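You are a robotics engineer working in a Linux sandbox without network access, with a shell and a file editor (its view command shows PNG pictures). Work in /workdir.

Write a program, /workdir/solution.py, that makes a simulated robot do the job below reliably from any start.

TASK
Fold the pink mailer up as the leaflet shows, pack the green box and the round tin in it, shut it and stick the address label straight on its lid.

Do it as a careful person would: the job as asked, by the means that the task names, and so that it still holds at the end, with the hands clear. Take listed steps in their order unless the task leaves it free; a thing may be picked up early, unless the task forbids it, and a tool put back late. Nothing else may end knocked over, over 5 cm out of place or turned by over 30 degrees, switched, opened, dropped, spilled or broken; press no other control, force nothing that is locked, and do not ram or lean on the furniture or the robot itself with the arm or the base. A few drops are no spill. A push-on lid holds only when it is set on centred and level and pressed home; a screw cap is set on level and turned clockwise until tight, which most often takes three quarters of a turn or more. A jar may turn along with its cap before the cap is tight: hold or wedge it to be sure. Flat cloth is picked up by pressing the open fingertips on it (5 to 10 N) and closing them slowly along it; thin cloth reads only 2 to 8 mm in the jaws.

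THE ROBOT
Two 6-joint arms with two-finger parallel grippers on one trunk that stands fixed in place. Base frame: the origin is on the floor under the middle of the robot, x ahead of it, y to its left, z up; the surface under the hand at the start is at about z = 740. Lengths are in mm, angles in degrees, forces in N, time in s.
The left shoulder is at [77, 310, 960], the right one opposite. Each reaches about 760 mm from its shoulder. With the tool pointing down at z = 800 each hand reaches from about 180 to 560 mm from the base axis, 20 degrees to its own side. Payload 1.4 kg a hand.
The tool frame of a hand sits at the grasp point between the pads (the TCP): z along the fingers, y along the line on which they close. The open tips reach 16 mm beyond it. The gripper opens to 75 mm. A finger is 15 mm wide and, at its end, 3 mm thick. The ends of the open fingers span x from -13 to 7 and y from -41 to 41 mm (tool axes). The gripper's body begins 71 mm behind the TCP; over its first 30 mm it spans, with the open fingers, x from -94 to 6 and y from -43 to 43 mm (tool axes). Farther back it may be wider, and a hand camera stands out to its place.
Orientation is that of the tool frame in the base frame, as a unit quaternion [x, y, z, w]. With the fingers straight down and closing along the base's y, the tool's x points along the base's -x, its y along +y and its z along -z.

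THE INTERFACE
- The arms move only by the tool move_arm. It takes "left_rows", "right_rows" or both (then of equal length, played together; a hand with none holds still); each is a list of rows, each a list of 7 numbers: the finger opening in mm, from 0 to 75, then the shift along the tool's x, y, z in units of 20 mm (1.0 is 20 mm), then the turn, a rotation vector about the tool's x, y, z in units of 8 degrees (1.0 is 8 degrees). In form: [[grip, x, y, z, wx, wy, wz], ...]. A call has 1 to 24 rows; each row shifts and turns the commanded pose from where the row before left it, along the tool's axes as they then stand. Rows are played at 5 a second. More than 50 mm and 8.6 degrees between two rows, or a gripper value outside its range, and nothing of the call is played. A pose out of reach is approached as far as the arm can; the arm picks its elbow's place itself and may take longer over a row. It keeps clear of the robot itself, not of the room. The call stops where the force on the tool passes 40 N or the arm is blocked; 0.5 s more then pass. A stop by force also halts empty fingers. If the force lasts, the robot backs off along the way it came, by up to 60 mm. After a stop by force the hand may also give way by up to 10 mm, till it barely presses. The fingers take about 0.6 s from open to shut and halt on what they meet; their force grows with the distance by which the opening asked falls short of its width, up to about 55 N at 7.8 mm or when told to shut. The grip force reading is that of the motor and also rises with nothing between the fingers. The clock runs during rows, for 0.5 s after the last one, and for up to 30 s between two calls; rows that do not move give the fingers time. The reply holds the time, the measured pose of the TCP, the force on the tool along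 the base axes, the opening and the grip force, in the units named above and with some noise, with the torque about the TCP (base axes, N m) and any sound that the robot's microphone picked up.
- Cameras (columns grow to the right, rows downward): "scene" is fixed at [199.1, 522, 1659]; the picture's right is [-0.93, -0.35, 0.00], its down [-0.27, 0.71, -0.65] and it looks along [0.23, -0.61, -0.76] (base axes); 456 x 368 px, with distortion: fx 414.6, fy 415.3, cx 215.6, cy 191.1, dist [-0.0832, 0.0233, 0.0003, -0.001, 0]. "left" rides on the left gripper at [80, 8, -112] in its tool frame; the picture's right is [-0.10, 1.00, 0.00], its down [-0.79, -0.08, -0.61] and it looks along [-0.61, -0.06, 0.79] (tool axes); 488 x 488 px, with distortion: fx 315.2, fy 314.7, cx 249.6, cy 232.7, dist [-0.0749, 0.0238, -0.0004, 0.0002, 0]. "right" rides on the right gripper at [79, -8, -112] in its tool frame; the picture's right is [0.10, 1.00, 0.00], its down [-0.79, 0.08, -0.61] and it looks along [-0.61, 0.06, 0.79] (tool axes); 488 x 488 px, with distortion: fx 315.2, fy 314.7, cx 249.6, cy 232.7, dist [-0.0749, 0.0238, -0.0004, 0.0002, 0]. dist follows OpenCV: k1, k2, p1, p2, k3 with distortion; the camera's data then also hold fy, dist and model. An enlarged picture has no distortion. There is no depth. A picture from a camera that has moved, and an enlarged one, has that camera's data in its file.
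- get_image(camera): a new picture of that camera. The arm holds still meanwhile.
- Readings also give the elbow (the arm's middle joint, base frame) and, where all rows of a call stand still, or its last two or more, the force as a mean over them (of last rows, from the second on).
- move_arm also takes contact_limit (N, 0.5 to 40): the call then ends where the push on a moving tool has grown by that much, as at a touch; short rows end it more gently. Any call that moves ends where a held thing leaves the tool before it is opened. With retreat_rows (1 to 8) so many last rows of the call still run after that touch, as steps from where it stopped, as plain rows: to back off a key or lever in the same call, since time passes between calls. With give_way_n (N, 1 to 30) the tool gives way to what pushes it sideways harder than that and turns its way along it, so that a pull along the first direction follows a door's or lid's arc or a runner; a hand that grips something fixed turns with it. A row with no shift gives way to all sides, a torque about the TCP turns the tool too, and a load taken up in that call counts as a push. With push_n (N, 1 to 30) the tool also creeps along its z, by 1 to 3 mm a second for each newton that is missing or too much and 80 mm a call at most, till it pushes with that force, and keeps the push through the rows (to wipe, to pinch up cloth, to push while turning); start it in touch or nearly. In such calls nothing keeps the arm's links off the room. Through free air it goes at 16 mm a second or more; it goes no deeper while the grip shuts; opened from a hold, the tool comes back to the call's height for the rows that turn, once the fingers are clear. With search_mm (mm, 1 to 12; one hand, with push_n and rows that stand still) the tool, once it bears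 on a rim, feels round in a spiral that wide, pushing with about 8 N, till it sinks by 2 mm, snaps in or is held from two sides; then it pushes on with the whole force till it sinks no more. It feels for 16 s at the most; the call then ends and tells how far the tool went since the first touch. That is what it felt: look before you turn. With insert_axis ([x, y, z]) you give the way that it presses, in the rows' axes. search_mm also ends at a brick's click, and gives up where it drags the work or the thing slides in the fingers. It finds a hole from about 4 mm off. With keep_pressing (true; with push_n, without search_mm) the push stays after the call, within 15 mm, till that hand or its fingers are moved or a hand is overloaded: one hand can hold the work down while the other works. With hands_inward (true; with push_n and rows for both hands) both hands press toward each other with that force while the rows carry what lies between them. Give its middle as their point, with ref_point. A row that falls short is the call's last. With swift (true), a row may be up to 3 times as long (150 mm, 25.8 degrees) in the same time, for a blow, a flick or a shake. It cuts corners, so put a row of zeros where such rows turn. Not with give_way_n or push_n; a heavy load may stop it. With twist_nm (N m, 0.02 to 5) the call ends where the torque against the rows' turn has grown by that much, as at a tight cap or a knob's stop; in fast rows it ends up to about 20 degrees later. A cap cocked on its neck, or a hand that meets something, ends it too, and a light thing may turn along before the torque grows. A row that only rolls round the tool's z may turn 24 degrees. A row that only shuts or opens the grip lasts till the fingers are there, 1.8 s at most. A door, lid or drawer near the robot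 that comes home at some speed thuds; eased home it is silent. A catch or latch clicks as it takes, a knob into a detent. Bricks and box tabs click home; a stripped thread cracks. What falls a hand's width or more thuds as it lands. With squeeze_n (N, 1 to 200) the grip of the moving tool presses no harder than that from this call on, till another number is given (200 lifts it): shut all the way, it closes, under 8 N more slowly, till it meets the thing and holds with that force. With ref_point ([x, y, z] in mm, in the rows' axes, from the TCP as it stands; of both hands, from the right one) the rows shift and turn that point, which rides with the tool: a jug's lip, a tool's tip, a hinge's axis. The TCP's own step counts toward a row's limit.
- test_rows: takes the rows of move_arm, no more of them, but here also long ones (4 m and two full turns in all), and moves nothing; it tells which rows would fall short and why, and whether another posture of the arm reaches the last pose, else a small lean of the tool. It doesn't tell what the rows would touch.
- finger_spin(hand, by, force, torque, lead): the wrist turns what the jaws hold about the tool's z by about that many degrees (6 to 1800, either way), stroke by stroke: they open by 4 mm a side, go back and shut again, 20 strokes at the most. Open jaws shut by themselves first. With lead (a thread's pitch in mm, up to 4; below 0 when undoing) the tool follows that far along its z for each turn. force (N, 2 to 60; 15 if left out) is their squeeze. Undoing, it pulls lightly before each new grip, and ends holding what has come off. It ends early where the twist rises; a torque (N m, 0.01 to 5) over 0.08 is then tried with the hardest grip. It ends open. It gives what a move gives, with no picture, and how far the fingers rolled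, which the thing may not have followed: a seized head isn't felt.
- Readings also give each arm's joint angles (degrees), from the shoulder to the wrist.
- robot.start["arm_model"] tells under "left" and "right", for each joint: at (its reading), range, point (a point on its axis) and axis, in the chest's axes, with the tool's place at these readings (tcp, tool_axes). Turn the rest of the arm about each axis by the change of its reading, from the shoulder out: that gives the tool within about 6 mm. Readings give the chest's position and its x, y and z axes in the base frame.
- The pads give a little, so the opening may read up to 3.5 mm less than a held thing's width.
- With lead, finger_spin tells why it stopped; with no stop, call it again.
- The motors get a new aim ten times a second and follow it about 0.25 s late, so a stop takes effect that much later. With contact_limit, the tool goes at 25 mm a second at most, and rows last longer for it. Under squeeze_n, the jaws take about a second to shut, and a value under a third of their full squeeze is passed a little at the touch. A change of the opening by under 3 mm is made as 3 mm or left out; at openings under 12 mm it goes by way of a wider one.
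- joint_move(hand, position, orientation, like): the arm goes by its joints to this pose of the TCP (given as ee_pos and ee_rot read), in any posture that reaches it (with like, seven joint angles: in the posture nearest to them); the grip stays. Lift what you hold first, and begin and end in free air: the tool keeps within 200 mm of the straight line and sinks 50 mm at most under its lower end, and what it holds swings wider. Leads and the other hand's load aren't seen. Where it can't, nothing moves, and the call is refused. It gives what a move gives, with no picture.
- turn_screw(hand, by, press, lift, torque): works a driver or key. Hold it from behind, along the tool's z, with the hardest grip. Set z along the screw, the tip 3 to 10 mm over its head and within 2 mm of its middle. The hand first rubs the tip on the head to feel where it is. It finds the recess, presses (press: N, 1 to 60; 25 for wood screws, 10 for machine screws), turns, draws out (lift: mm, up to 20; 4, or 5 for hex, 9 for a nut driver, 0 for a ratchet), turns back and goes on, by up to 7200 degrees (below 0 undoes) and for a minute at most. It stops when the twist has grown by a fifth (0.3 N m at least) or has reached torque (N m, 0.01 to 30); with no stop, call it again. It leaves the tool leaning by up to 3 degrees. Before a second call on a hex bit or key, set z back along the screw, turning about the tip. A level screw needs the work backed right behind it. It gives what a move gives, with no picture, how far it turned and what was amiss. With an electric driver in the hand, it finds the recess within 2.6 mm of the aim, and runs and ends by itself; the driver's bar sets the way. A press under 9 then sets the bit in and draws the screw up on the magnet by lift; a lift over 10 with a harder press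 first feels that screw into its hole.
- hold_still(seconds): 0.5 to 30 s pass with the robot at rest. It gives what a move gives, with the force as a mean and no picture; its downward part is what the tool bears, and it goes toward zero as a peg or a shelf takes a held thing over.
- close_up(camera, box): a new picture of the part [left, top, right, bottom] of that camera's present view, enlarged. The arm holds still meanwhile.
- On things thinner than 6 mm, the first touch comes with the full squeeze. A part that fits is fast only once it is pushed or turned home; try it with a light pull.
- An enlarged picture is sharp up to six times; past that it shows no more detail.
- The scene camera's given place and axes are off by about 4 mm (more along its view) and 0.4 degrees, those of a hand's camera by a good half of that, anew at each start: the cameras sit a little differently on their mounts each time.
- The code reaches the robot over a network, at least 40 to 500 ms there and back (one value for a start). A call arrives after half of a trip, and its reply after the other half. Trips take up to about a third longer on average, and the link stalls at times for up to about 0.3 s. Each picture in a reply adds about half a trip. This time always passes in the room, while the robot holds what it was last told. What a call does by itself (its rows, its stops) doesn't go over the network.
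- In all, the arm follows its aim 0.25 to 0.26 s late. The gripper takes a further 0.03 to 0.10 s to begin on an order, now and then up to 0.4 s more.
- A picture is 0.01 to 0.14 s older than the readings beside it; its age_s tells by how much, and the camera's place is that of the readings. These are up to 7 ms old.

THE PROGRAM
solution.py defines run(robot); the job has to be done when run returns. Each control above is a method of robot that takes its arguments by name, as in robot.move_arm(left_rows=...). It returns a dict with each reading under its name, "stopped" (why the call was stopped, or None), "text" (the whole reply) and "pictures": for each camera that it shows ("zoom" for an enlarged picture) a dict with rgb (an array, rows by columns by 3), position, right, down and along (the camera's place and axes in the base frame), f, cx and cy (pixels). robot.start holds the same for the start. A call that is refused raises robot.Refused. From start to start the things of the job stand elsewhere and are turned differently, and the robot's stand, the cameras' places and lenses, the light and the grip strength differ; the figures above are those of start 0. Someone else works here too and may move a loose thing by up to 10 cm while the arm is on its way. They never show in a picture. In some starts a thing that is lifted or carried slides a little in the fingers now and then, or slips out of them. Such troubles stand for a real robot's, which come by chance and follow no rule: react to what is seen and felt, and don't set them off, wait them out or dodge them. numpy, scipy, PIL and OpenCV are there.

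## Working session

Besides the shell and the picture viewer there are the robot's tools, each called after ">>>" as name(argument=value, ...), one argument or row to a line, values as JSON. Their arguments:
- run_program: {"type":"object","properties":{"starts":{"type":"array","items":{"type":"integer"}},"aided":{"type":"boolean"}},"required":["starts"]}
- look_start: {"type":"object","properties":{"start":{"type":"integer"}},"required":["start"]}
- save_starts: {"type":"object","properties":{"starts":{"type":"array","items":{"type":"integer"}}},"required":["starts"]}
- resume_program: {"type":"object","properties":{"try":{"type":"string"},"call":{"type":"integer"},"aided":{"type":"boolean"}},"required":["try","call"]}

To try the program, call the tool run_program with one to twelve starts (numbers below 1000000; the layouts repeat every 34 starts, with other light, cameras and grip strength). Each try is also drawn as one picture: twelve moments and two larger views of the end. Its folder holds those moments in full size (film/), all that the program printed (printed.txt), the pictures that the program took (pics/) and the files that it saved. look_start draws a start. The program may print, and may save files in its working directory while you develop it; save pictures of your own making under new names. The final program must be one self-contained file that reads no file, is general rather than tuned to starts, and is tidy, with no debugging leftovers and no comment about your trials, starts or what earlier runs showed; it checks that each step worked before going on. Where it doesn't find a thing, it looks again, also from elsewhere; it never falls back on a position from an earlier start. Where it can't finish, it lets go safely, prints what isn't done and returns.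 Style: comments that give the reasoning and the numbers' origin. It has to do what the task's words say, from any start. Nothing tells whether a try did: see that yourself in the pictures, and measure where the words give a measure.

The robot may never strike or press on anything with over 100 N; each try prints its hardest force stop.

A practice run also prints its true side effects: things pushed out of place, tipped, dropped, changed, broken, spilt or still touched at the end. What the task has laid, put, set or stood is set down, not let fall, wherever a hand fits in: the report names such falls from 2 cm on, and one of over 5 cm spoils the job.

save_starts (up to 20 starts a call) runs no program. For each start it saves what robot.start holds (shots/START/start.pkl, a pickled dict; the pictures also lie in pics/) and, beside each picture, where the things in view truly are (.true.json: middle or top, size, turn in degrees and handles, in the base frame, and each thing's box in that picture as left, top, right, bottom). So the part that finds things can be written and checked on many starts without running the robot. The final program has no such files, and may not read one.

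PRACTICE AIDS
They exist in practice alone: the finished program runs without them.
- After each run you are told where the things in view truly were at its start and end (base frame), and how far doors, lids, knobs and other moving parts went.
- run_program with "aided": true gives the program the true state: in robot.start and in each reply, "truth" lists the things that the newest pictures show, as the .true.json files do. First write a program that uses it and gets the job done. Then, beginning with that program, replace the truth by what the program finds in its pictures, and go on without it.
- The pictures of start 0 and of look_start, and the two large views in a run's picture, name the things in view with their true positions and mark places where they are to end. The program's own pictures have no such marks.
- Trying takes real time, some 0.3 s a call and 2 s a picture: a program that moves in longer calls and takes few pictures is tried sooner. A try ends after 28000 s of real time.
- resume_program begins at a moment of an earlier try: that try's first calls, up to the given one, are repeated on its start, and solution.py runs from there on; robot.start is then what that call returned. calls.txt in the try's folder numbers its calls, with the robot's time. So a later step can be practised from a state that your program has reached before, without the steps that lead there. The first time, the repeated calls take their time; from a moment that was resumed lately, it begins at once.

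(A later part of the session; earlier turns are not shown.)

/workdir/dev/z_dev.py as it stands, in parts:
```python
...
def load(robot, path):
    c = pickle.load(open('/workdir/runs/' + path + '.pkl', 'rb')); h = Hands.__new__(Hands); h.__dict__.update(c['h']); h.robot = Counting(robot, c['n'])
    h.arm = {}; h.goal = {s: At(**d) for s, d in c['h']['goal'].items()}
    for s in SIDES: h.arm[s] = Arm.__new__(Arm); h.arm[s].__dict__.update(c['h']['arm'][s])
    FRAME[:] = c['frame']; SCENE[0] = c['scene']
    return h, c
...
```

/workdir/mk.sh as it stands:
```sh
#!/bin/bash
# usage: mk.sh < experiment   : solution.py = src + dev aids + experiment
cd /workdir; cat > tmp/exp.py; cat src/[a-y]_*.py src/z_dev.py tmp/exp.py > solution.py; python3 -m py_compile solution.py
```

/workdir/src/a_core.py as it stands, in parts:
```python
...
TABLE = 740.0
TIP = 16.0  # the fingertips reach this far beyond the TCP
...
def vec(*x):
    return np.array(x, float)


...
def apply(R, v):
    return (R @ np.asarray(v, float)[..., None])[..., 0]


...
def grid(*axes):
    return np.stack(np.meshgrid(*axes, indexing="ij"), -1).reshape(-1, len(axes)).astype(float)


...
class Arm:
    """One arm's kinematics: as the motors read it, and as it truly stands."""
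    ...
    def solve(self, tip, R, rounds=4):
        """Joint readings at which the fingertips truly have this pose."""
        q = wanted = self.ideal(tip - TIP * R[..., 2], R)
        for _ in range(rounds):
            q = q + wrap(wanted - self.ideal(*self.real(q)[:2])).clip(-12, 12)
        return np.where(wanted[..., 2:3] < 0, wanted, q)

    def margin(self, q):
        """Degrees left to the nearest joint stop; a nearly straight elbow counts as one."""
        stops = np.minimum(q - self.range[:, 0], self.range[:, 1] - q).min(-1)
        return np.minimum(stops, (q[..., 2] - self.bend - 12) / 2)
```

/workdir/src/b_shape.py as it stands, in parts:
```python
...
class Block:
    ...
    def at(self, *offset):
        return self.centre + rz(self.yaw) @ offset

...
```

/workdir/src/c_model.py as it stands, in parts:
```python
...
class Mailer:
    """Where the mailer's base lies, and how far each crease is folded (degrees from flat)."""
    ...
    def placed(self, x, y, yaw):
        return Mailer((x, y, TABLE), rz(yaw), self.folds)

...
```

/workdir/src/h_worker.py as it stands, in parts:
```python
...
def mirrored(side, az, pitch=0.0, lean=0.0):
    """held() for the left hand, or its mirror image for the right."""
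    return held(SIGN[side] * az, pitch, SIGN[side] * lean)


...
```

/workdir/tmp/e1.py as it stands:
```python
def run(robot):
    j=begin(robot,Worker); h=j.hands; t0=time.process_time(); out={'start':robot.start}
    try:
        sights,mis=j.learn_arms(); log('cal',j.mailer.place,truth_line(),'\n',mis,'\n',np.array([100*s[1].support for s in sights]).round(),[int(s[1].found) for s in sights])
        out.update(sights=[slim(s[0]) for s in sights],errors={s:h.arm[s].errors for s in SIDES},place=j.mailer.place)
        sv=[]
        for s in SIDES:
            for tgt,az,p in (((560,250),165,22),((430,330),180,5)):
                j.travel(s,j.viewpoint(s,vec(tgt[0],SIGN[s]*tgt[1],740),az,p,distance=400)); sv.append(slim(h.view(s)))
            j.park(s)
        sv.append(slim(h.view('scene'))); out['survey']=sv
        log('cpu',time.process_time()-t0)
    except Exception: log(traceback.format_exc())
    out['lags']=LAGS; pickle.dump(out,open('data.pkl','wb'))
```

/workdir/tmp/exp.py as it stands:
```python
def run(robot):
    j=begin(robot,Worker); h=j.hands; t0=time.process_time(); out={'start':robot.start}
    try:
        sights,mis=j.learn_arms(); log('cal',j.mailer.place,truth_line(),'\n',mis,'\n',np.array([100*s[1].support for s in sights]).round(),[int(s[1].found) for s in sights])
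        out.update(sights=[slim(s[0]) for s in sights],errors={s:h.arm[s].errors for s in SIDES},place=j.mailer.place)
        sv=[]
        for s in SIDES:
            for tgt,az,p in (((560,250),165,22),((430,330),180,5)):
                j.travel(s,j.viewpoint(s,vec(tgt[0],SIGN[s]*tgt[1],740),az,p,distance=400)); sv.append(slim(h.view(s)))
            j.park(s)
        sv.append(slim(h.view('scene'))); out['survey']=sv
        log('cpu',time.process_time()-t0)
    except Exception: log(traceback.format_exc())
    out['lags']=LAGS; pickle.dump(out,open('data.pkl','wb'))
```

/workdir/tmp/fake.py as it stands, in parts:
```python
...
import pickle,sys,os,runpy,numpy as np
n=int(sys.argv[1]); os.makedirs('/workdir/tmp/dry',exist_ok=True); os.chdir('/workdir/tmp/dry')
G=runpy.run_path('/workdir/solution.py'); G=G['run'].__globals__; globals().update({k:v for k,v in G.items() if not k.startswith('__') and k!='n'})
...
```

>>> run_program(
  starts=[75,80,81,83,85,87,94,98,101],
  aided=true,
)

```text
start 75: the program ran to its end; ended at 66 s after 60 calls; force stops 0; side effects: none; picture: runs/078_start75/film.png
truly, at the start (base frame, mm): pink mailer middle [248.0, 101.0, 741.0], turned -89.0 degrees; green box middle [447.0, 350.0, 749.0], turned 48.0 degrees; pink mailer inside top [252.0, 101.0, 743.0], turned -89.0 degrees; round tin middle [390.0, 248.0, 748.0], turned -42.0 degrees; address label middle [369.0, -230.0, 815.0], turned -97.0 degrees; pink mailer right outer wall middle [249.0, -17.0, 741.0], turned to -0.0 degrees (shut 90.0, open 0.0); pink mailer right wall top middle [249.0, -49.0, 741.0], turned to 0.0 degrees (shut 90.0, open 0.0); pink mailer right back ear middle [331.0, -7.0, 741.0], turned to 0.0 degrees (shut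 90.0, open 0.0); pink mailer right inner wall middle [250.0, -81.0, 741.0], turned to 0.0 degrees (shut 90.0, open 0.0); pink mailer left back ear middle [329.0, 210.0, 741.0], turned to 0.0 degrees (shut 90.0, open 0.0); pink mailer right front ear middle [167.0, -8.0, 741.0], turned to -0.0 degrees (shut 90.0, open 0.0); pink mailer left lid wing middle [412.0, 201.0, 741.0], turned to 0.0 degrees (shut 90.0, open 0.0); pink mailer back wall middle [331.0, 102.0, 741.0], turned to -0.0 degrees (shut 90.0, open 0.0); pink mailer left inner wall middle [246.0, 283.0, 741.0], turned to 0.0 degrees (shut 90.0, open 0.0); pink mailer left wall top middle [247.0, 251.0, 741.0], turned to 0.0 degrees (shut 90.0, open 0.0); pink mailer right lid wing middle [414.0, 4.0, 741.0], turned to 0.0 degrees (shut 90.0, open 0.0)
truly, at the end (base frame, mm): pink mailer middle [248.0, 101.0, 741.0], turned -89.0 degrees; green box middle [447.0, 350.0, 749.0], turned 48.0 degrees; pink mailer inside top [252.0, 101.0, 743.0], turned -89.0 degrees; round tin middle [390.0, 248.0, 748.0], turned -42.0 degrees; address label middle [369.0, -230.0, 815.0], turned -97.0 degrees; earth block middle [380.0, 458.0, 760.0], turned -90.0 degrees; pink mailer left inner wall middle [246.0, 283.0, 741.0], turned to 0.0 degrees (shut 90.0, open 0.0); blue lead middle [265.0, 528.0, 743.0]; pink mailer left wall top middle [247.0, 251.0, 741.0], turned to 0.0 degrees (shut 90.0, open 0.0); green lead middle [185.0, 528.0, 743.0]; label feeder middle [411.0, -236.0, 777.0], turned -97.0 degrees; stylus stand middle [380.0, 560.0, 797.0], turned -90.0 degrees; pink mailer left outer wall middle [247.0, 218.0, 741.0], turned to -0.0 degrees (shut 90.0, open 0.0); pink mailer left back ear middle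 [329.0, 210.0, 741.0], turned to 0.0 degrees (shut 90.0, open 0.0); pink mailer left front ear middle [165.0, 209.0, 741.0], turned to -0.0 degrees (shut 90.0, open 0.0); yellow bead middle [304.0, -610.0, 749.0], turned 90.0 degrees
truly, parts that move: pink mailer right outer wall turns from 90 (shut) to 0 (open) degrees: -0 at the start, -0 to -0 on the way, -0 at the end; pink mailer right wall top turns from 90 (shut) to 0 (open) degrees: 0 at the start, 0 to 0 on the way, 0 at the end; pink mailer right back ear turns from 90 (shut) to 0 (open) degrees: 0 at the start, 0 to 0 on the way, 0 at the end; pink mailer right inner wall turns from 90 (shut) to 0 (open) degrees: 0 at the start, 0 to 0 on the way, 0 at the end; pink mailer left back ear turns from 90 (shut) to 0 (open) degrees: 0 at the start, 0 to 0 on the way, 0 at the end; pink mailer right front ear turns from 90 (shut) to 0 (open) degrees: -0 at the start, -0 to -0 on the way, -0 at the end; pink mailer left lid wing turns from 90 (shut) to 0 (open) degrees: 0 at the start, 0 to 0 on the way, 0 at the end; pink mailer back wall turns from 90 (shut) to 0 (open) degrees: -0 at the start, -0 to -0 on the way, -0 at the end

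start 80: the program ran to its end; ended at 43 s after 38 calls; force stops 0; side effects: none; picture: runs/078_start80/film.png
truly, at the start (base frame, mm): pink mailer middle [287.0, 158.0, 741.0], turned -104.0 degrees; green box middle [622.0, 277.0, 749.0], turned -11.0 degrees; pink mailer inside top [291.0, 157.0, 743.0], turned -104.0 degrees; round tin middle [440.0, 356.0, 748.0], turned 152.0 degrees; address label middle [458.0, -166.0, 815.0], turned -88.0 degrees; pink mailer right inner wall middle [242.0, -18.0, 741.0], turned to 0.0 degrees (shut 90.0, open 0.0); pink mailer right wall top middle [250.0, 13.0, 741.0], turned to 0.0 degrees (shut 90.0, open 0.0); pink mailer right outer wall middle [258.0, 44.0, 741.0], turned to -0.0 degrees (shut 90.0, open 0.0); pink mailer right back ear middle [339.0, 33.0, 741.0], turned to 0.0 degrees (shut 90.0, open 0.0); pink mailer right front ear middle [181.0, 73.0, 741.0], turned to -0.0 degrees (shut 90.0, open 0.0); pink mailer right lid wing middle [423.0, 22.0, 741.0], turned to 0.0 degrees (shut 90.0, open 0.0); pink mailer back wall middle [368.0, 137.0, 741.0], turned to -0.0 degrees (shut 90.0, open 0.0); pink mailer left outer wall middle [316.0, 272.0, 741.0], turned to -0.0 degrees (shut 90.0, open 0.0); pink mailer left wall top middle [324.0, 303.0, 741.0], turned to 0.0 degrees (shut 90.0, open 0.0); pink mailer left front ear middle [234.0, 283.0, 741.0], turned to -0.0 degrees (shut 90.0, open 0.0); pink mailer left back ear middle [393.0, 243.0, 741.0], turned to 0.0 degrees (shut 90.0, open 0.0)
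truly, at the end (base frame, mm): pink mailer middle [287.0, 158.0, 741.0], turned -104.0 degrees; green box middle [622.0, 277.0, 749.0], turned -11.0 degrees; pink mailer inside top [291.0, 157.0, 743.0], turned -104.0 degrees; round tin middle [440.0, 356.0, 748.0], turned 152.0 degrees; address label middle [458.0, -166.0, 815.0], turned -88.0 degrees; pink mailer right outer wall middle [258.0, 44.0, 741.0], turned to -0.0 degrees (shut 90.0, open 0.0); pink mailer right wall top middle [250.0, 13.0, 741.0], turned to 0.0 degrees (shut 90.0, open 0.0); pink mailer right front ear middle [181.0, 73.0, 741.0], turned to -0.0 degrees (shut 90.0, open 0.0); pink mailer right back ear middle [339.0, 33.0, 741.0], turned to 0.0 degrees (shut 90.0, open 0.0); pink mailer right inner wall middle [242.0, -18.0, 741.0], turned to 0.0 degrees (shut 90.0, open 0.0); pink mailer front wall middle [207.0, 178.0, 741.0], turned to 0.0 degrees (shut 90.0, open 0.0); pink mailer back wall middle [368.0, 137.0, 741.0], turned to -0.0 degrees (shut 90.0, open 0.0); pink mailer right lid wing middle [423.0, 22.0, 741.0], turned to 0.0 degrees (shut 90.0, open 0.0); pink mailer left inner wall middle [331.0, 334.0, 741.0], turned to 0.0 degrees (shut 90.0, open 0.0); pink mailer left front ear middle [234.0, 283.0, 741.0], turned to -0.0 degrees (shut 90.0, open 0.0); pink mailer left wall top middle [324.0, 303.0, 741.0], turned to 0.0 degrees (shut 90.0, open 0.0)
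truly, parts that move: pink mailer right inner wall turns from 90 (shut) to 0 (open) degrees: 0 at the start, 0 to 0 on the way, 0 at the end; pink mailer right wall top turns from 90 (shut) to 0 (open) degrees: 0 at the start, 0 to 0 on the way, 0 at the end; pink mailer right outer wall turns from 90 (shut) to 0 (open) degrees: -0 at the start, -0 to -0 on the way, -0 at the end; pink mailer right back ear turns from 90 (shut) to 0 (open) degrees: 0 at the start, 0 to 0 on the way, 0 at the end; pink mailer right front ear turns from 90 (shut) to 0 (open) degrees: -0 at the start, -0 to -0 on the way, -0 at the end; pink mailer right lid wing turns from 90 (shut) to 0 (open) degrees: 0 at the start, 0 to 0 on the way, 0 at the end; pink mailer back wall turns from 90 (shut) to 0 (open) degrees: -0 at the start, -0 to -0 on the way, -0 at the end; pink mailer left outer wall turns from 90 (shut) to 0 (open) degrees: -0 at the start, -0 to -0 on the way, -0 at the end

start 81: the program ran to its end; ended at 11 s after 9 calls; force stops 0; side effects: none; picture: runs/078_start81/film.png
truly, at the start (base frame, mm): pink mailer middle [387.0, -132.0, 741.0], turned -92.0 degrees; green box middle [576.0, 78.0, 749.0], turned -14.0 degrees; pink mailer inside top [391.0, -132.0, 743.0], turned -92.0 degrees; round tin middle [566.0, 206.0, 748.0], turned -36.0 degrees; address label middle [519.0, -357.0, 815.0], turned -72.0 degrees; green lead middle [285.0, 378.0, 743.0]; green plug middle [265.0, 511.0, 747.0], turned -12.0 degrees; green plug middle [305.0, 511.0, 747.0], turned -9.0 degrees; blue plug middle [345.0, 501.0, 747.0], turned -174.0 degrees; blue lead middle [365.0, 378.0, 743.0]; blue plug middle [385.0, 501.0, 747.0], turned -150.0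 degrees; stylus stand middle [480.0, 410.0, 797.0], turned -90.0 degrees; pink mailer front wall middle [305.0, -128.0, 741.0], turned to 0.0 degrees (shut 90.0, open 0.0); pink mailer right front ear middle [301.0, -237.0, 741.0], turned to -0.0 degrees (shut 90.0, open 0.0); portable welder middle [474.0, 570.0, 776.0], turned -90.0 degrees; earth block middle [480.0, 308.0, 760.0], turned -90.0 degrees
truly, at the end (base frame, mm): pink mailer middle [387.0, -132.0, 741.0], turned -92.0 degrees; green box middle [576.0, 78.0, 749.0], turned -14.0 degrees; pink mailer inside top [391.0, -132.0, 743.0], turned -92.0 degrees; round tin middle [566.0, 206.0, 748.0], turned -36.0 degrees; address label middle [519.0, -357.0, 815.0], turned -72.0 degrees; pink mailer left inner wall middle [394.0, 50.0, 741.0], turned to 0.0 degrees (shut 90.0, open 0.0); pink mailer left wall top middle [393.0, 18.0, 741.0], turned to 0.0 degrees (shut 90.0, open 0.0); pink mailer left outer wall middle [392.0, -14.0, 741.0], turned to -0.0 degrees (shut 90.0, open 0.0); pink mailer left back ear middle [473.0, -26.0, 741.0], turned to 0.0 degrees (shut 90.0, open 0.0); pink mailer left front ear middle [310.0, -20.0, 741.0], turned to -0.0 degrees (shut 90.0, open 0.0); pink mailer left lid wing middle [556.0, -40.0, 741.0], turned to 0.0 degrees (shut 90.0, open 0.0); pink mailer back wall middle [470.0, -135.0, 741.0], turned to -0.0 degrees (shut 90.0, open 0.0); earth block middle [480.0, 308.0, 760.0], turned -90.0 degrees; pink mailer right inner wall middle [380.0, -313.0, 741.0], turned to 0.0 degrees (shut 90.0, open 0.0); pink mailer right wall top middle [381.0, -281.0, 741.0], turned to 0.0 degrees (shut 90.0, open 0.0); pink mailer right front ear middle [301.0, -237.0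, 741.0], turned to -0.0 degrees (shut 90.0, open 0.0)
truly, parts that move: pink mailer front wall turns from 90 (shut) to 0 (open) degrees: 0 at the start, 0 to 0 on the way, 0 at the end; pink mailer right front ear turns from 90 (shut) to 0 (open) degrees: -0 at the start, -0 to -0 on the way, -0 at the end; pink mailer right outer wall turns from 90 (shut) to 0 (open) degrees: -0 at the start, -0 to -0 on the way, -0 at the end; pink mailer right wall top turns from 90 (shut) to 0 (open) degrees: 0 at the start, 0 to 0 on the way, 0 at the end; pink mailer right inner wall turns from 90 (shut) to 0 (open) degrees: 0 at the start, 0 to 0 on the way, 0 at the end; pink mailer right back ear turns from 90 (shut) to 0 (open) degrees: 0 at the start, 0 to 0 on the way, 0 at the end; pink mailer back wall turns from 90 (shut) to 0 (open) degrees: -0 at the start, -0 to -0 on the way, -0 at the end; pink mailer left inner wall turns from 90 (shut) to 0 (open) degrees: 0 at the start, 0 to 0 on the way, 0 at the end

start 83: the program ran to its end; ended at 74 s after 60 calls; force stops 0; side effects: none; picture: runs/078_start83/film.png
truly, at the start (base frame, mm): pink mailer middle [292.0, 85.0, 741.0], turned -99.0 degrees; green box middle [476.0, 333.0, 749.0], turned 50.0 degrees; pink mailer inside top [296.0, 84.0, 743.0], turned -99.0 degrees; round tin middle [327.0, 390.0, 748.0], turned 110.0 degrees; address label middle [400.0, -173.0, 815.0], turned -104.0 degrees; pink mailer right outer wall middle [274.0, -31.0, 741.0], turned to -0.0 degrees (shut 90.0, open 0.0); pink mailer right wall top middle [268.0, -63.0, 741.0], turned to 0.0 degrees (shut 90.0, open 0.0); pink mailer right front ear middle [194.0, -10.0, 741.0], turned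 to -0.0 degrees (shut 90.0, open 0.0); pink mailer right back ear middle [356.0, -35.0, 741.0], turned to 0.0 degrees (shut 90.0, open 0.0); pink mailer right inner wall middle [263.0, -95.0, 741.0], turned to 0.0 degrees (shut 90.0, open 0.0); pink mailer front wall middle [210.0, 98.0, 741.0], turned to 0.0 degrees (shut 90.0, open 0.0); pink mailer left inner wall middle [321.0, 264.0, 741.0], turned to 0.0 degrees (shut 90.0, open 0.0); pink mailer back wall middle [374.0, 72.0, 741.0], turned to -0.0 degrees (shut 90.0, open 0.0); pink mailer left wall top middle [316.0, 233.0, 741.0], turned to 0.0 degrees (shut 90.0, open 0.0); pink mailer left outer wall middle [311.0, 201.0, 741.0], turned to -0.0 degrees (shut 90.0, open 0.0); pink mailer left back ear middle [390.0, 179.0, 741.0], turned to 0.0 degrees (shut 90.0, open 0.0)
truly, at the end (base frame, mm): pink mailer middle [292.0, 85.0, 741.0], turned -99.0 degrees; green box middle [476.0, 333.0, 749.0], turned 50.0 degrees; pink mailer inside top [296.0, 84.0, 743.0], turned -99.0 degrees; round tin middle [327.0, 390.0, 748.0], turned 110.0 degrees; address label middle [400.0, -173.0, 815.0], turned -104.0 degrees; pink mailer left inner wall middle [321.0, 264.0, 741.0], turned to 0.0 degrees (shut 90.0, open 0.0); earth block middle [380.0, 508.0, 760.0], turned -90.0 degrees; pink mailer left wall top middle [316.0, 233.0, 741.0], turned to 0.0 degrees (shut 90.0, open 0.0); yellow bead middle [304.0, -560.0, 749.0], turned 90.0 degrees; teal bead middle [350.0, -560.0, 751.0], turned 90.0 degrees; pink mailer left outer wall middle [311.0, 201.0, 741.0], turned to -0.0 degrees (shut 90.0, open 0.0); pink mailer left front ear middle [229.0, 205.0, 741.0], turned to -0.0 degrees (shut 90.0, open 0.0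); blue lead middle [265.0, 578.0, 743.0]; purple bead middle [396.0, -560.0, 751.0], turned 90.0 degrees; stylus stand middle [380.0, 610.0, 797.0], turned -90.0 degrees; pink mailer left back ear middle [390.0, 179.0, 741.0], turned to 0.0 degrees (shut 90.0, open 0.0)
truly, parts that move: pink mailer right outer wall turns from 90 (shut) to 0 (open) degrees: -0 at the start, -0 to -0 on the way, -0 at the end; pink mailer right wall top turns from 90 (shut) to 0 (open) degrees: 0 at the start, 0 to 0 on the way, 0 at the end; pink mailer right front ear turns from 90 (shut) to 0 (open) degrees: -0 at the start, -0 to -0 on the way, -0 at the end; pink mailer right back ear turns from 90 (shut) to 0 (open) degrees: 0 at the start, 0 to 0 on the way, 0 at the end; pink mailer right inner wall turns from 90 (shut) to 0 (open) degrees: 0 at the start, 0 to 0 on the way, 0 at the end; pink mailer front wall turns from 90 (shut) to 0 (open) degrees: 0 at the start, 0 to 0 on the way, 0 at the end; pink mailer left inner wall turns from 90 (shut) to 0 (open) degrees: 0 at the start, 0 to 0 on the way, 0 at the end; pink mailer back wall turns from 90 (shut) to 0 (open) degrees: -0 at the start, -0 to -0 on the way, -0 at the end

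start 85: the program ran to its end; ended at 66 s after 60 calls; force stops 0; side effects: none; picture: runs/078_start85/film.png
truly, at the start (base frame, mm): pink mailer middle [341.0, 26.0, 741.0], turned -110.0 degrees; green box middle [685.0, 157.0, 749.0], turned 10.0 degrees; pink mailer inside top [345.0, 25.0, 743.0], turned -110.0 degrees; round tin middle [513.0, 249.0, 748.0], turned -44.0 degrees; address label middle [522.0, -231.0, 815.0], turned -89.0 degrees; pink mailer left inner wall middle [403.0, 197.0, 741.0], turned to 0.0 degrees (shut 90.0, open 0.0); pink mailer left wall top middle [392.0, 167.0, 741.0], turned to 0.0 degrees (shut 90.0, open 0.0); pink mailer left outer wall middle [381.0, 137.0, 741.0], turned to -0.0 degrees (shut 90.0, open 0.0); pink mailer left front ear middle [302.0, 156.0, 741.0], turned to -0.0 degrees (shut 90.0, open 0.0); pink mailer left back ear middle [455.0, 100.0, 741.0], turned to 0.0 degrees (shut 90.0, open 0.0); pink mailer right wall top middle [290.0, -115.0, 741.0], turned to 0.0 degrees (shut 90.0, open 0.0); pink mailer right inner wall middle [279.0, -145.0, 741.0], turned to 0.0 degrees (shut 90.0, open 0.0); pink mailer right outer wall middle [301.0, -84.0, 741.0], turned to -0.0 degrees (shut 90.0, open 0.0); pink mailer right front ear middle [227.0, -48.0, 741.0], turned to -0.0 degrees (shut 90.0, open 0.0); earth block middle [480.0, 408.0, 760.0], turned -90.0 degrees; pink mailer front wall middle [264.0, 54.0, 741.0], turned to 0.0 degrees (shut 90.0, open 0.0)
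truly, at the end (base frame, mm): pink mailer middle [341.0, 26.0, 741.0], turned -110.0 degrees; green box middle [685.0, 157.0, 749.0], turned 10.0 degrees; pink mailer inside top [345.0, 25.0, 743.0], turned -110.0 degrees; round tin middle [513.0, 249.0, 748.0], turned -44.0 degrees; address label middle [522.0, -231.0, 815.0], turned -89.0 degrees; green lead middle [285.0, 478.0, 743.0]; blue lead middle [365.0, 478.0, 743.0]; earth block middle [480.0, 408.0, 760.0], turned -90.0 degrees; green plug middle [265.0, 611.0, 747.0], turned -12.0 degrees; green plug middle [305.0, 611.0, 747.0], turned -9.0 degrees; blue plug middle [345.0, 601.0, 747.0], turned -174.0 degrees; stylus stand middle [480.0, 510.0, 797.0], turned -90.0 degrees; pink mailer left front ear middle [302.0, 156.0, 741.0], turned to -0.0 degrees (shut 90.0, open 0.0); pink mailer left inner wall middle [403.0, 197.0, 741.0], turned to 0.0 degrees (shut 90.0, open 0.0); blue plug middle [385.0, 601.0, 747.0], turned -150.0 degrees; pink mailer right inner wall middle [279.0, -145.0, 741.0], turned to 0.0 degrees (shut 90.0, open 0.0)
truly, parts that move: pink mailer left inner wall turns from 90 (shut) to 0 (open) degrees: 0 at the start, 0 to 0 on the way, 0 at the end; pink mailer left wall top turns from 90 (shut) to 0 (open) degrees: 0 at the start, 0 to 0 on the way, 0 at the end; pink mailer left outer wall turns from 90 (shut) to 0 (open) degrees: -0 at the start, -0 to -0 on the way, -0 at the end; pink mailer left front ear turns from 90 (shut) to 0 (open) degrees: -0 at the start, -0 to -0 on the way, -0 at the end; pink mailer left back ear turns from 90 (shut) to 0 (open) degrees: 0 at the start, 0 to 0 on the way, 0 at the end; pink mailer right wall top turns from 90 (shut) to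 0 (open) degrees: 0 at the start, 0 to 0 on the way, 0 at the end; pink mailer right inner wall turns from 90 (shut) to 0 (open) degrees: 0 at the start, 0 to 0 on the way, 0 at the end; pink mailer right outer wall turns from 90 (shut) to 0 (open) degrees: -0 at the start, -0 to -0 on the way, -0 at the end

start 87: the program ran to its end; ended at 23 s after 24 calls; force stops 0; side effects: none; picture: runs/078_start87/film.png
truly, at the start (base frame, mm): pink mailer middle [223.0, 42.0, 741.0], turned -68.0 degrees; green box middle [405.0, 283.0, 749.0], turned 177.0 degrees; pink mailer inside top [227.0, 43.0, 743.0], turned -68.0 degrees; round tin middle [439.0, 359.0, 748.0], turned 42.0 degrees; address label middle [433.0, -193.0, 815.0], turned -108.0 degrees; pink mailer right outer wall middle [267.0, -67.0, 741.0], turned to -0.0 degrees (shut 90.0, open 0.0); pink mailer right wall top middle [279.0, -97.0, 741.0], turned to 0.0 degrees (shut 90.0, open 0.0); pink mailer right inner wall middle [290.0, -127.0, 741.0], turned to 0.0 degrees (shut 90.0, open 0.0); pink mailer right back ear middle [339.0, -29.0, 741.0], turned to 0.0 degrees (shut 90.0, open 0.0); pink mailer right front ear middle [187.0, -89.0, 741.0], turned to -0.0 degrees (shut 90.0, open 0.0); pink mailer left back ear middle [259.0, 173.0, 741.0], turned to 0.0 degrees (shut 90.0, open 0.0); pink mailer left lid wing middle [341.0, 194.0, 741.0], turned to 0.0 degrees (shut 90.0, open 0.0); pink mailer back wall middle [301.0, 73.0, 741.0], turned to -0.0 degrees (shut 90.0, open 0.0); pink mailer left outer wall middle [180.0, 151.0, 741.0], turned to -0.0 degrees (shut 90.0, open 0.0); pink mailer left wall top middle [168.0, 181.0, 741.0], turned to 0.0 degrees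 (shut 90.0, open 0.0); pink mailer front wall middle [147.0, 12.0, 741.0], turned to 0.0 degrees (shut 90.0, open 0.0)
truly, at the end (base frame, mm): pink mailer middle [223.0, 42.0, 741.0], turned -68.0 degrees; green box middle [405.0, 283.0, 749.0], turned 177.0 degrees; pink mailer inside top [227.0, 43.0, 743.0], turned -68.0 degrees; round tin middle [439.0, 359.0, 748.0], turned 42.0 degrees; address label middle [433.0, -193.0, 815.0], turned -108.0 degrees; pink mailer front wall middle [147.0, 12.0, 741.0], turned to 0.0 degrees (shut 90.0, open 0.0); pink mailer left outer wall middle [180.0, 151.0, 741.0], turned to -0.0 degrees (shut 90.0, open 0.0); pink mailer left wall top middle [168.0, 181.0, 741.0], turned to 0.0 degrees (shut 90.0, open 0.0); pink mailer left inner wall middle [157.0, 211.0, 741.0], turned to 0.0 degrees (shut 90.0, open 0.0); pink mailer right front ear middle [187.0, -89.0, 741.0], turned to -0.0 degrees (shut 90.0, open 0.0); pink mailer left back ear middle [259.0, 173.0, 741.0], turned to 0.0 degrees (shut 90.0, open 0.0); pink mailer back wall middle [301.0, 73.0, 741.0], turned to -0.0 degrees (shut 90.0, open 0.0); pink mailer right outer wall middle [267.0, -67.0, 741.0], turned to -0.0 degrees (shut 90.0, open 0.0); pink mailer right wall top middle [279.0, -97.0, 741.0], turned to 0.0 degrees (shut 90.0, open 0.0); pink mailer right back ear middle [339.0, -29.0, 741.0], turned to 0.0 degrees (shut 90.0, open 0.0); pink mailer right inner wall middle [290.0, -127.0, 741.0], turned to 0.0 degrees (shut 90.0, open 0.0)
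truly, parts that move: pink mailer right outer wall turns from 90 (shut) to 0 (open) degrees: -0 at the start, -0 to -0 on the way, -0 at the end; pink mailer right wall top turns from 90 (shut) to 0 (open) degrees: 0 at the start, 0 to 0 on the way, 0 at the end; pink mailer right inner wall turns from 90 (shut) to 0 (open) degrees: 0 at the start, 0 to 0 on the way, 0 at the end; pink mailer right back ear turns from 90 (shut) to 0 (open) degrees: 0 at the start, 0 to 0 on the way, 0 at the end; pink mailer right front ear turns from 90 (shut) to 0 (open) degrees: -0 at the start, -0 to -0 on the way, -0 at the end; pink mailer left back ear turns from 90 (shut) to 0 (open) degrees: 0 at the start, 0 to 0 on the way, 0 at the end; pink mailer left lid wing turns from 90 (shut) to 0 (open) degrees: 0 at the start, 0 to 0 on the way, 0 at the end; pink mailer back wall turns from 90 (shut) to 0 (open) degrees: -0 at the start, -0 to -0 on the way, -0 at the end

start 94: the program ran to its end; ended at 36 s after 28 calls; force stops 0; side effects: none; picture: runs/078_start94/film.png
truly, at the start (base frame, mm): pink mailer middle [415.0, 54.0, 741.0], turned -52.0 degrees; green box middle [658.0, 354.0, 749.0], turned 125.0 degrees; pink mailer inside top [418.0, 56.0, 743.0], turned -52.0 degrees; round tin middle [374.0, 332.0, 748.0], turned 124.0 degrees; address label middle [570.0, -231.0, 815.0], turned -69.0 degrees; pink mailer left inner wall middle [304.0, 197.0, 741.0], turned to 0.0 degrees (shut 90.0, open 0.0); pink mailer front wall middle [350.0, 3.0, 741.0], turned to 0.0 degrees (shut 90.0, open 0.0); pink mailer left wall top middle [323.0, 172.0, 741.0], turned to 0.0 degrees (shut 90.0, open 0.0); pink mailer left outer wall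 middle [343.0, 147.0, 741.0], turned to -0.0 degrees (shut 90.0, open 0.0); pink mailer left back ear middle [413.0, 190.0, 741.0], turned to 0.0 degrees (shut 90.0, open 0.0); pink mailer left front ear middle [284.0, 90.0, 741.0], turned to -0.0 degrees (shut 90.0, open 0.0); pink mailer right front ear middle [417.0, -82.0, 741.0], turned to -0.0 degrees (shut 90.0, open 0.0); pink mailer left lid wing middle [485.0, 233.0, 741.0], turned to 0.0 degrees (shut 90.0, open 0.0); pink mailer back wall middle [481.0, 105.0, 741.0], turned to -0.0 degrees (shut 90.0, open 0.0); pink mailer right outer wall middle [487.0, -39.0, 741.0], turned to -0.0 degrees (shut 90.0, open 0.0); pink mailer right wall top middle [507.0, -65.0, 741.0], turned to 0.0 degrees (shut 90.0, open 0.0)
truly, at the end (base frame, mm): pink mailer middle [415.0, 54.0, 741.0], turned -52.0 degrees; green box middle [658.0, 354.0, 749.0], turned 125.0 degrees; pink mailer inside top [418.0, 56.0, 743.0], turned -52.0 degrees; round tin middle [374.0, 332.0, 748.0], turned 124.0 degrees; address label middle [570.0, -231.0, 815.0], turned -69.0 degrees; pink mailer right front ear middle [417.0, -82.0, 741.0], turned to -0.0 degrees (shut 90.0, open 0.0); pink mailer right inner wall middle [526.0, -90.0, 741.0], turned to 0.0 degrees (shut 90.0, open 0.0); pink mailer right wall top middle [507.0, -65.0, 741.0], turned to 0.0 degrees (shut 90.0, open 0.0); pink mailer right outer wall middle [487.0, -39.0, 741.0], turned to -0.0 degrees (shut 90.0, open 0.0); label feeder middle [610.0, -215.0, 777.0], turned -69.0 degrees; pink mailer front wall middle [350.0, 3.0, 741.0], turned to 0.0 degrees (shut 90.0, open 0.0); pink mailer right back ear middle [546.0, 18.0, 741.0], turned to 0.0 degrees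 (shut 90.0, open 0.0); green lead middle [335.0, 528.0, 743.0]; pink mailer back wall middle [481.0, 105.0, 741.0], turned to -0.0 degrees (shut 90.0, open 0.0); pink mailer right lid wing middle [606.0, 77.0, 741.0], turned to 0.0 degrees (shut 90.0, open 0.0); pink mailer left inner wall middle [304.0, 197.0, 741.0], turned to 0.0 degrees (shut 90.0, open 0.0)
truly, parts that move: pink mailer left inner wall turns from 90 (shut) to 0 (open) degrees: 0 at the start, 0 to 0 on the way, 0 at the end; pink mailer front wall turns from 90 (shut) to 0 (open) degrees: 0 at the start, 0 to 0 on the way, 0 at the end; pink mailer left wall top turns from 90 (shut) to 0 (open) degrees: 0 at the start, 0 to 0 on the way, 0 at the end; pink mailer left outer wall turns from 90 (shut) to 0 (open) degrees: -0 at the start, -0 to -0 on the way, -0 at the end; pink mailer left back ear turns from 90 (shut) to 0 (open) degrees: 0 at the start, 0 to 0 on the way, 0 at the end; pink mailer left front ear turns from 90 (shut) to 0 (open) degrees: -0 at the start, -0 to -0 on the way, -0 at the end; pink mailer right front ear turns from 90 (shut) to 0 (open) degrees: -0 at the start, -0 to -0 on the way, -0 at the end; pink mailer left lid wing turns from 90 (shut) to 0 (open) degrees: 0 at the start, 0 to 0 on the way, 0 at the end

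start 98: the program ran to its end; ended at 20 s after 19 calls; force stops 0; side effects: none; picture: runs/078_start98/film.png
truly, at the start (base frame, mm): pink mailer middle [350.0, -115.0, 741.0], turned -75.0 degrees; green box middle [278.0, 175.0, 749.0], turned -81.0 degrees; pink mailer inside top [354.0, -114.0, 743.0], turned -75.0 degrees; round tin middle [413.0, 131.0, 748.0], turned -110.0 degrees; address label middle [469.0, -290.0, 815.0], turned -118.0 degrees; pink mailer left inner wall middle [305.0, 61.0, 741.0], turned to 0.0 degrees (shut 90.0, open 0.0); pink mailer left wall top middle [313.0, 30.0, 741.0], turned to 0.0 degrees (shut 90.0, open 0.0); pink mailer left outer wall middle [321.0, -1.0, 741.0], turned to -0.0 degrees (shut 90.0, open 0.0); pink mailer left front ear middle [244.0, -30.0, 741.0], turned to -0.0 degrees (shut 90.0, open 0.0); pink mailer left back ear middle [402.0, 11.0, 741.0], turned to 0.0 degrees (shut 90.0, open 0.0); pink mailer front wall middle [270.0, -136.0, 741.0], turned to 0.0 degrees (shut 90.0, open 0.0); pink mailer right front ear middle [299.0, -240.0, 741.0], turned to -0.0 degrees (shut 90.0, open 0.0); pink mailer right outer wall middle [380.0, -228.0, 741.0], turned to -0.0 degrees (shut 90.0, open 0.0); pink mailer right wall top middle [388.0, -260.0, 741.0], turned to 0.0 degrees (shut 90.0, open 0.0); pink mailer back wall middle [431.0, -94.0, 741.0], turned to -0.0 degrees (shut 90.0, open 0.0); pink mailer left lid wing middle [485.0, 22.0, 741.0], turned to 0.0 degrees (shut 90.0, open 0.0)
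truly, at the end (base frame, mm): pink mailer middle [350.0, -115.0, 741.0], turned -75.0 degrees; green box middle [278.0, 175.0, 749.0], turned -81.0 degrees; pink mailer inside top [354.0, -114.0, 743.0], turned -75.0 degrees; round tin middle [413.0, 131.0, 748.0], turned -110.0 degrees; address label middle [469.0, -290.0, 815.0], turned -118.0 degrees; pink mailer left front ear middle [244.0, -30.0, 741.0], turned to -0.0 degrees (shut 90.0, open 0.0); pink mailer front wall middle [270.0, -136.0, 741.0], turned to 0.0 degrees (shut 90.0, open 0.0); pink mailer left outer wall middle [321.0, -1.0, 741.0], turned to -0.0 degrees (shut 90.0, open 0.0); pink mailer left wall top middle [313.0, 30.0, 741.0], turned to 0.0 degrees (shut 90.0, open 0.0); pink mailer left inner wall middle [305.0, 61.0, 741.0], turned to 0.0 degrees (shut 90.0, open 0.0); pink mailer left back ear middle [402.0, 11.0, 741.0], turned to 0.0 degrees (shut 90.0, open 0.0); pink mailer back wall middle [431.0, -94.0, 741.0], turned to -0.0 degrees (shut 90.0, open 0.0); pink mailer right front ear middle [299.0, -240.0, 741.0], turned to -0.0 degrees (shut 90.0, open 0.0); pink mailer right outer wall middle [380.0, -228.0, 741.0], turned to -0.0 degrees (shut 90.0, open 0.0); pink mailer right back ear middle [457.0, -199.0, 741.0], turned to 0.0 degrees (shut 90.0, open 0.0); pink mailer left lid wing middle [485.0, 22.0, 741.0], turned to 0.0 degrees (shut 90.0, open 0.0)
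truly, parts that move: pink mailer left inner wall turns from 90 (shut) to 0 (open) degrees: 0 at the start, 0 to 0 on the way, 0 at the end; pink mailer left wall top turns from 90 (shut) to 0 (open) degrees: 0 at the start, 0 to 0 on the way, 0 at the end; pink mailer left outer wall turns from 90 (shut) to 0 (open) degrees: -0 at the start, -0 to -0 on the way, -0 at the end; pink mailer left front ear turns from 90 (shut) to 0 (open) degrees: -0 at the start, -0 to -0 on the way, -0 at the end; pink mailer left back ear turns from 90 (shut) to 0 (open) degrees: 0 at the start, 0 to 0 on the way, 0 at the end; pink mailer front wall turns from 90 (shut) to 0 (open) degrees: 0 at the start, 0 to 0 on the way, 0 at the end; pink mailer right front ear turns from 90 (shut) to 0 (open) degrees: -0 at the start, -0 to -0 on the way, -0 at the end; pink mailer right outer wall turns from 90 (shut) to 0 (open) degrees: -0 at the start, -0 to -0 on the way, -0 at the end

start 101: the program ran to its end; ended at 50 s after 38 calls; force stops 0; side effects: none; picture: runs/078_start101/film.png
truly, at the start (base frame, mm): pink mailer middle [314.0, 82.0, 741.0], turned -76.0 degrees; green box middle [545.0, 356.0, 749.0], turned 40.0 degrees; pink mailer inside top [318.0, 83.0, 743.0], turned -76.0 degrees; round tin middle [432.0, 307.0, 748.0], turned 48.0 degrees; address label middle [468.0, -134.0, 815.0], turned -117.0 degrees; pink mailer right front ear middle [261.0, -43.0, 741.0], turned to -0.0 degrees (shut 90.0, open 0.0); pink mailer left inner wall middle [271.0, 259.0, 741.0], turned to 0.0 degrees (shut 90.0, open 0.0); pink mailer right outer wall middle [343.0, -32.0, 741.0], turned to -0.0 degrees (shut 90.0, open 0.0); pink mailer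 right wall top middle [350.0, -63.0, 741.0], turned to 0.0 degrees (shut 90.0, open 0.0); pink mailer left wall top middle [278.0, 228.0, 741.0], turned to 0.0 degrees (shut 90.0, open 0.0); pink mailer right inner wall middle [358.0, -94.0, 741.0], turned to 0.0 degrees (shut 90.0, open 0.0); pink mailer left back ear middle [368.0, 207.0, 741.0], turned to 0.0 degrees (shut 90.0, open 0.0); pink mailer front wall middle [234.0, 63.0, 741.0], turned to 0.0 degrees (shut 90.0, open 0.0); pink mailer left outer wall middle [286.0, 196.0, 741.0], turned to -0.0 degrees (shut 90.0, open 0.0); pink mailer left lid wing middle [451.0, 217.0, 741.0], turned to 0.0 degrees (shut 90.0, open 0.0); pink mailer right back ear middle [420.0, -3.0, 741.0], turned to 0.0 degrees (shut 90.0, open 0.0)
truly, at the end (base frame, mm): pink mailer middle [314.0, 82.0, 741.0], turned -76.0 degrees; green box middle [545.0, 356.0, 749.0], turned 40.0 degrees; pink mailer inside top [318.0, 83.0, 743.0], turned -76.0 degrees; round tin middle [432.0, 307.0, 748.0], turned 48.0 degrees; address label middle [468.0, -134.0, 815.0], turned -117.0 degrees; pink mailer front wall middle [234.0, 63.0, 741.0], turned to 0.0 degrees (shut 90.0, open 0.0); pink mailer right front ear middle [261.0, -43.0, 741.0], turned to -0.0 degrees (shut 90.0, open 0.0); pink mailer right outer wall middle [343.0, -32.0, 741.0], turned to -0.0 degrees (shut 90.0, open 0.0); pink mailer left front ear middle [209.0, 168.0, 741.0], turned to -0.0 degrees (shut 90.0, open 0.0); pink mailer back wall middle [395.0, 102.0, 741.0], turned to -0.0 degrees (shut 90.0, open 0.0); pink mailer left outer wall middle [286.0, 196.0, 741.0], turned to -0.0 degrees (shut 90.0, open 0.0); pink mailer right wall top middle [350.0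, -63.0, 741.0], turned to 0.0 degrees (shut 90.0, open 0.0); pink mailer right back ear middle [420.0, -3.0, 741.0], turned to 0.0 degrees (shut 90.0, open 0.0); pink mailer left wall top middle [278.0, 228.0, 741.0], turned to 0.0 degrees (shut 90.0, open 0.0); pink mailer right inner wall middle [358.0, -94.0, 741.0], turned to 0.0 degrees (shut 90.0, open 0.0); pink mailer left back ear middle [368.0, 207.0, 741.0], turned to 0.0 degrees (shut 90.0, open 0.0)
truly, parts that move: pink mailer right front ear turns from 90 (shut) to 0 (open) degrees: -0 at the start, -0 to -0 on the way, -0 at the end; pink mailer left inner wall turns from 90 (shut) to 0 (open) degrees: 0 at the start, 0 to 0 on the way, 0 at the end; pink mailer right outer wall turns from 90 (shut) to 0 (open) degrees: -0 at the start, -0 to -0 on the way, -0 at the end; pink mailer right wall top turns from 90 (shut) to 0 (open) degrees: 0 at the start, 0 to 0 on the way, 0 at the end; pink mailer left wall top turns from 90 (shut) to 0 (open) degrees: 0 at the start, 0 to 0 on the way, 0 at the end; pink mailer right inner wall turns from 90 (shut) to 0 (open) degrees: 0 at the start, 0 to 0 on the way, 0 at the end; pink mailer left back ear turns from 90 (shut) to 0 (open) degrees: 0 at the start, 0 to 0 on the way, 0 at the end; pink mailer front wall turns from 90 (shut) to 0 (open) degrees: 0 at the start, 0 to 0 on the way, 0 at the end
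```

```bash
cd /workdir; for s in 75 80 81 83 85 87 94 98 101; do echo == $s; grep '^cal' runs/078_start$s/log.txt | cut -c1-200; grep -v '^ *$' runs/078_start$s/log.txt | grep -E 'Failed|Error|!' | cut -c1-220; done
```

```text
== 75
cal [249.   98.    0.2] [248. 101.   1.] tilt 0  
== 80
    raise Failed(f"the {side} hand has no free way to {np.round(goal.tip)}")
<run_path>.Failed: the right hand has no free way to [240. 148. 872.]
== 81
    raise Failed(f"the {side} hand has no free way to {np.round(goal.tip)}")
<run_path>.Failed: the left hand has no free way to [375. -62. 917.]
== 83
cal [283.5  88.5  -8.3] [292.  85.  -9.] tilt 0  
== 85
cal [344.6  25.1 -20.1] [341.  26. -20.] tilt 0  
== 87
    ! left hand out of reach, approached as far as the arm can: row 8 (row 8: the arm would meet the robot's body; short by 3.0 mm and 0.0 degrees)
    raise Failed(why)
<run_path>.Failed: out of reach, approached as far as the arm can: row 8 (row 8: the arm would meet the robot's body; short by 3.0 mm and 0.0 degrees)
== 94
    raise Failed(f"the {side} hand has no free way to {np.round(goal.tip)}")
<run_path>.Failed: the right hand has no free way to [395.  10. 917.]
== 98
    raise Failed(f"the {side} hand has no free way to {np.round(goal.tip)}")
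<run_path>.Failed: the left hand has no free way to [ 291. -110.  872.]
== 101
    raise Failed(f"the {side} hand has no free way to {np.round(goal.tip)}")
<run_path>.Failed: the right hand has no free way to [264.  95. 872.]
```

```bash
cd /workdir; nproc; sed -i "s#os.makedirs('/workdir/tmp/dry',exist_ok=True); os.chdir('/workdir/tmp/dry')#os.makedirs(f'/workdir/tmp/dry/{n}',exist_ok=True); os.chdir(f'/workdir/tmp/dry/{n}')#" tmp/fake.py
sed -i 's#            raise Failed(f"the {side} hand has no free way to {np.round(goal.tip)}")#            raise Failed(f"the {side} hand has no free way to {np.round(goal.tip)} DBG {np.round(self.gaps(side, q, grip).min(0))} {np.round(self.gaps(side, q, grip)[[0,-1]])} {np.round(q[-1])}")#' src/h_worker.py; ./mk.sh < tmp/e1.py
for n in 12 13 26 30 33; do python3 tmp/fake.py $n | tail -3 | cut -c1-250; done; tail -n 22 runs/078_start87/log.txt | head -9 | cut -c1-200
```

```text
2
 [172.  72. 227.  87. 242.]] [  68.   72. -119.   99.   98.   48.]


 [171.  60. 327.  86. 274.]] [  46.   68. -129.  100.   80.  -14.]


 [172. 101. 358.  87. 293.]] [  40.   67. -114.  102.   80.  -20.]


 [171.  99. 259.  86. 237.]] [  60.   72. -109.   99.   98.   40.]


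#59 65.6 park/travel R2 at [-156.5 -447.4  220. ] d [ 0.  0. -0.] r [ 0. -0.  0.] F [-0.1  0.3  0.7] 
cpu 8.084951693

#10 11.2 learn_arms/travel L3 at [ 89.8 102.  146.6] d [0.8 0.5 0.8] r [ 0.2 -0.5 -0.1] F [-3.7  3.4 -0.5] 
#12 12.8 learn_arms/travel L4 at [111.   70.2 164.5] d [ 0.1 -0.9  0. ] r [-0.   0.6  0. ] F [ 3.2 -2.2  2.5] 
#14 14.3 learn_arms/travel L4 at [ 82.4 113.8 137.2] d [ 0.6 -0.6  0.3] r [ 0.2  0.2 -0.3] F [ 2.2 -1.   2.2] 
#16 16.2 learn_arms/travel L6 at [-31.4  77.6 157.5] d [-1.2  1.9 -0.8] r [ 0.2  0.5 -0.1] F [ 2.   4.3 -0.5] 
#18 17.3 learn_arms/travel L2 at [-30.3  67.2 161.5] d [ 0.7  2.2 -1.1] r [ 0.4 -0.5 -0.2] F [-0.2  3.6 -2.1] 
#20 18.9 learn_arms/travel L4 at [-17.7 -20.8 126.2] d [0.3 1.5 2.7] r [-0.3 -0.4 -0.4] F [-1.3  8.3 -0.9] 
    ! left hand out of reach, approached as far as the arm can: row 8 (row 8: the arm would meet the robot's body; short by 3.0 mm and 0.0 degrees)
#24 22.8 learn_arms/travel L8 at [-117.2   55.7  147.8] d [2.4 2.9 1.9] r [0.2 0.3 0.2] F [-0.1 -0.6  0.8] out of reach, approached as far as the arm can: row 8 (row 8: the arm would meet the robot's 
Traceback (most recent call last):
```

```bash
cd /workdir; cat > tmp/t.py <<'E'
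exec(open('tmp/load.py').read())
st=pickle.load(open('shots/12/start.pkl','rb')); a=Arm(st,'right'); print(a.links,a.shoulder,a.wrist,a.range)
m=Mailer((0,0,TABLE),np.eye(3)).placed(287,158,-14); target=m.at(45,0,0); side='right'; az,pitch,lean,distance=90,32,-28,340
k = grid([0, -20, 20], [1, 0.65, 0.3], [1, 0.85, 1.15, 1.3], [0, -50, 50])
R = mirrored(side, az + k[:, 0], pitch * k[:, 1], lean * k[:, 1])
tips = target + np.outer(k[:, 3], [1, 0, 0]) - apply(R, vec(80, 0, -112 - TIP) + np.outer(distance * k[:, 2], [-0.41, 0, 0.91]))
q=a.solve(tips,R); print(np.c_[k,tips,q,a.margin(q)][::7])
E
python3 tmp/t.py
```

```text
(np.float64(263.9956628431611), np.float64(252.27960678580425), np.float64(73.94236598783777)) (np.float64(20.021236248353993), np.float64(959.9)) [ -43.93   -0.02 -166.36] [[-148.  173.]
 [ -88.  118.]
 [   2.  175.]
 [ -88.   88.]
 [   2.  178.]
 [-118.  118.]]
[[   0.      1.      1.      0.    388.11    0.61  848.04   30.31   54.83   56.8    74.34   48.3   -53.71   13.66]
 [   0.      1.      1.15  -50.    351.38  -41.71  873.     27.86   40.34   77.02   70.82   48.62  -56.94   17.18]
 [   0.      0.65    1.     50.    427.04   27.17  881.06   35.52   71.21 -113.42   97.05   62.7   -51.6  -115.42]
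 [   0.      0.65    1.3     0.    399.5   -44.89  949.38   30.04   51.38   35.38   98.22   62.53  -57.75  -10.22]
 [   0.      0.3     0.85  -50.    299.17   86.65  865.32   56.14   50.59   53.75   71.87   77.03  -32.74   13.99]
 [   0.      0.3     1.3    50.    417.7     1.58  990.78   39.25   58.73 -134.19  107.86   77.27  -50.09 -136.19]
 [ -20.      1.      1.15    0.    461.7    -6.14  873.     28.05   76.51 -163.36  112.87   54.52  -81.27 -165.36]
 [ -20.      0.65    1.    -50.    365.27   50.26  881.06   43.4    70.99 -107.15  103.38   63.78  -65.13 -109.15]
 [ -20.      0.65    1.15   50.    488.14   20.25  915.22   32.93   70.65 -184.9   108.59   65.7   -76.51 -186.9 ]
 [ -20.      0.3     0.85    0.    368.73   96.63  865.32   51.72   72.3  -119.48   95.99   77.43  -57.8  -121.48]
 [ -20.      0.3     1.3   -50.    365.24   23.02  990.78   46.54   57.71 -120.91  111.72   77.67  -63.1  -122.91]
 [  20.      1.      0.85   50.    386.54   34.11  823.07   32.94   45.47   80.21   40.32   49.89  -23.76   27.23]
 [  20.      0.65    1.      0.    333.22   18.54  881.06   40.7    32.88   82.72   53.51   64.04  -23.42   28.48]
 [  20.      0.65    1.15  -50.    281.45  -19.16  915.22   41.48   17.33   97.41   54.06   64.18  -22.57   33.94]
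 [  20.      0.3     1.     50.    373.48   55.21  907.14   46.     59.69   27.35   87.18   77.88  -22.68    0.79]
 [  20.      0.3     1.3     0.    315.69   -2.31  990.78   46.13   33.56   54.28   86.42   77.89  -22.55    1.58]]
```

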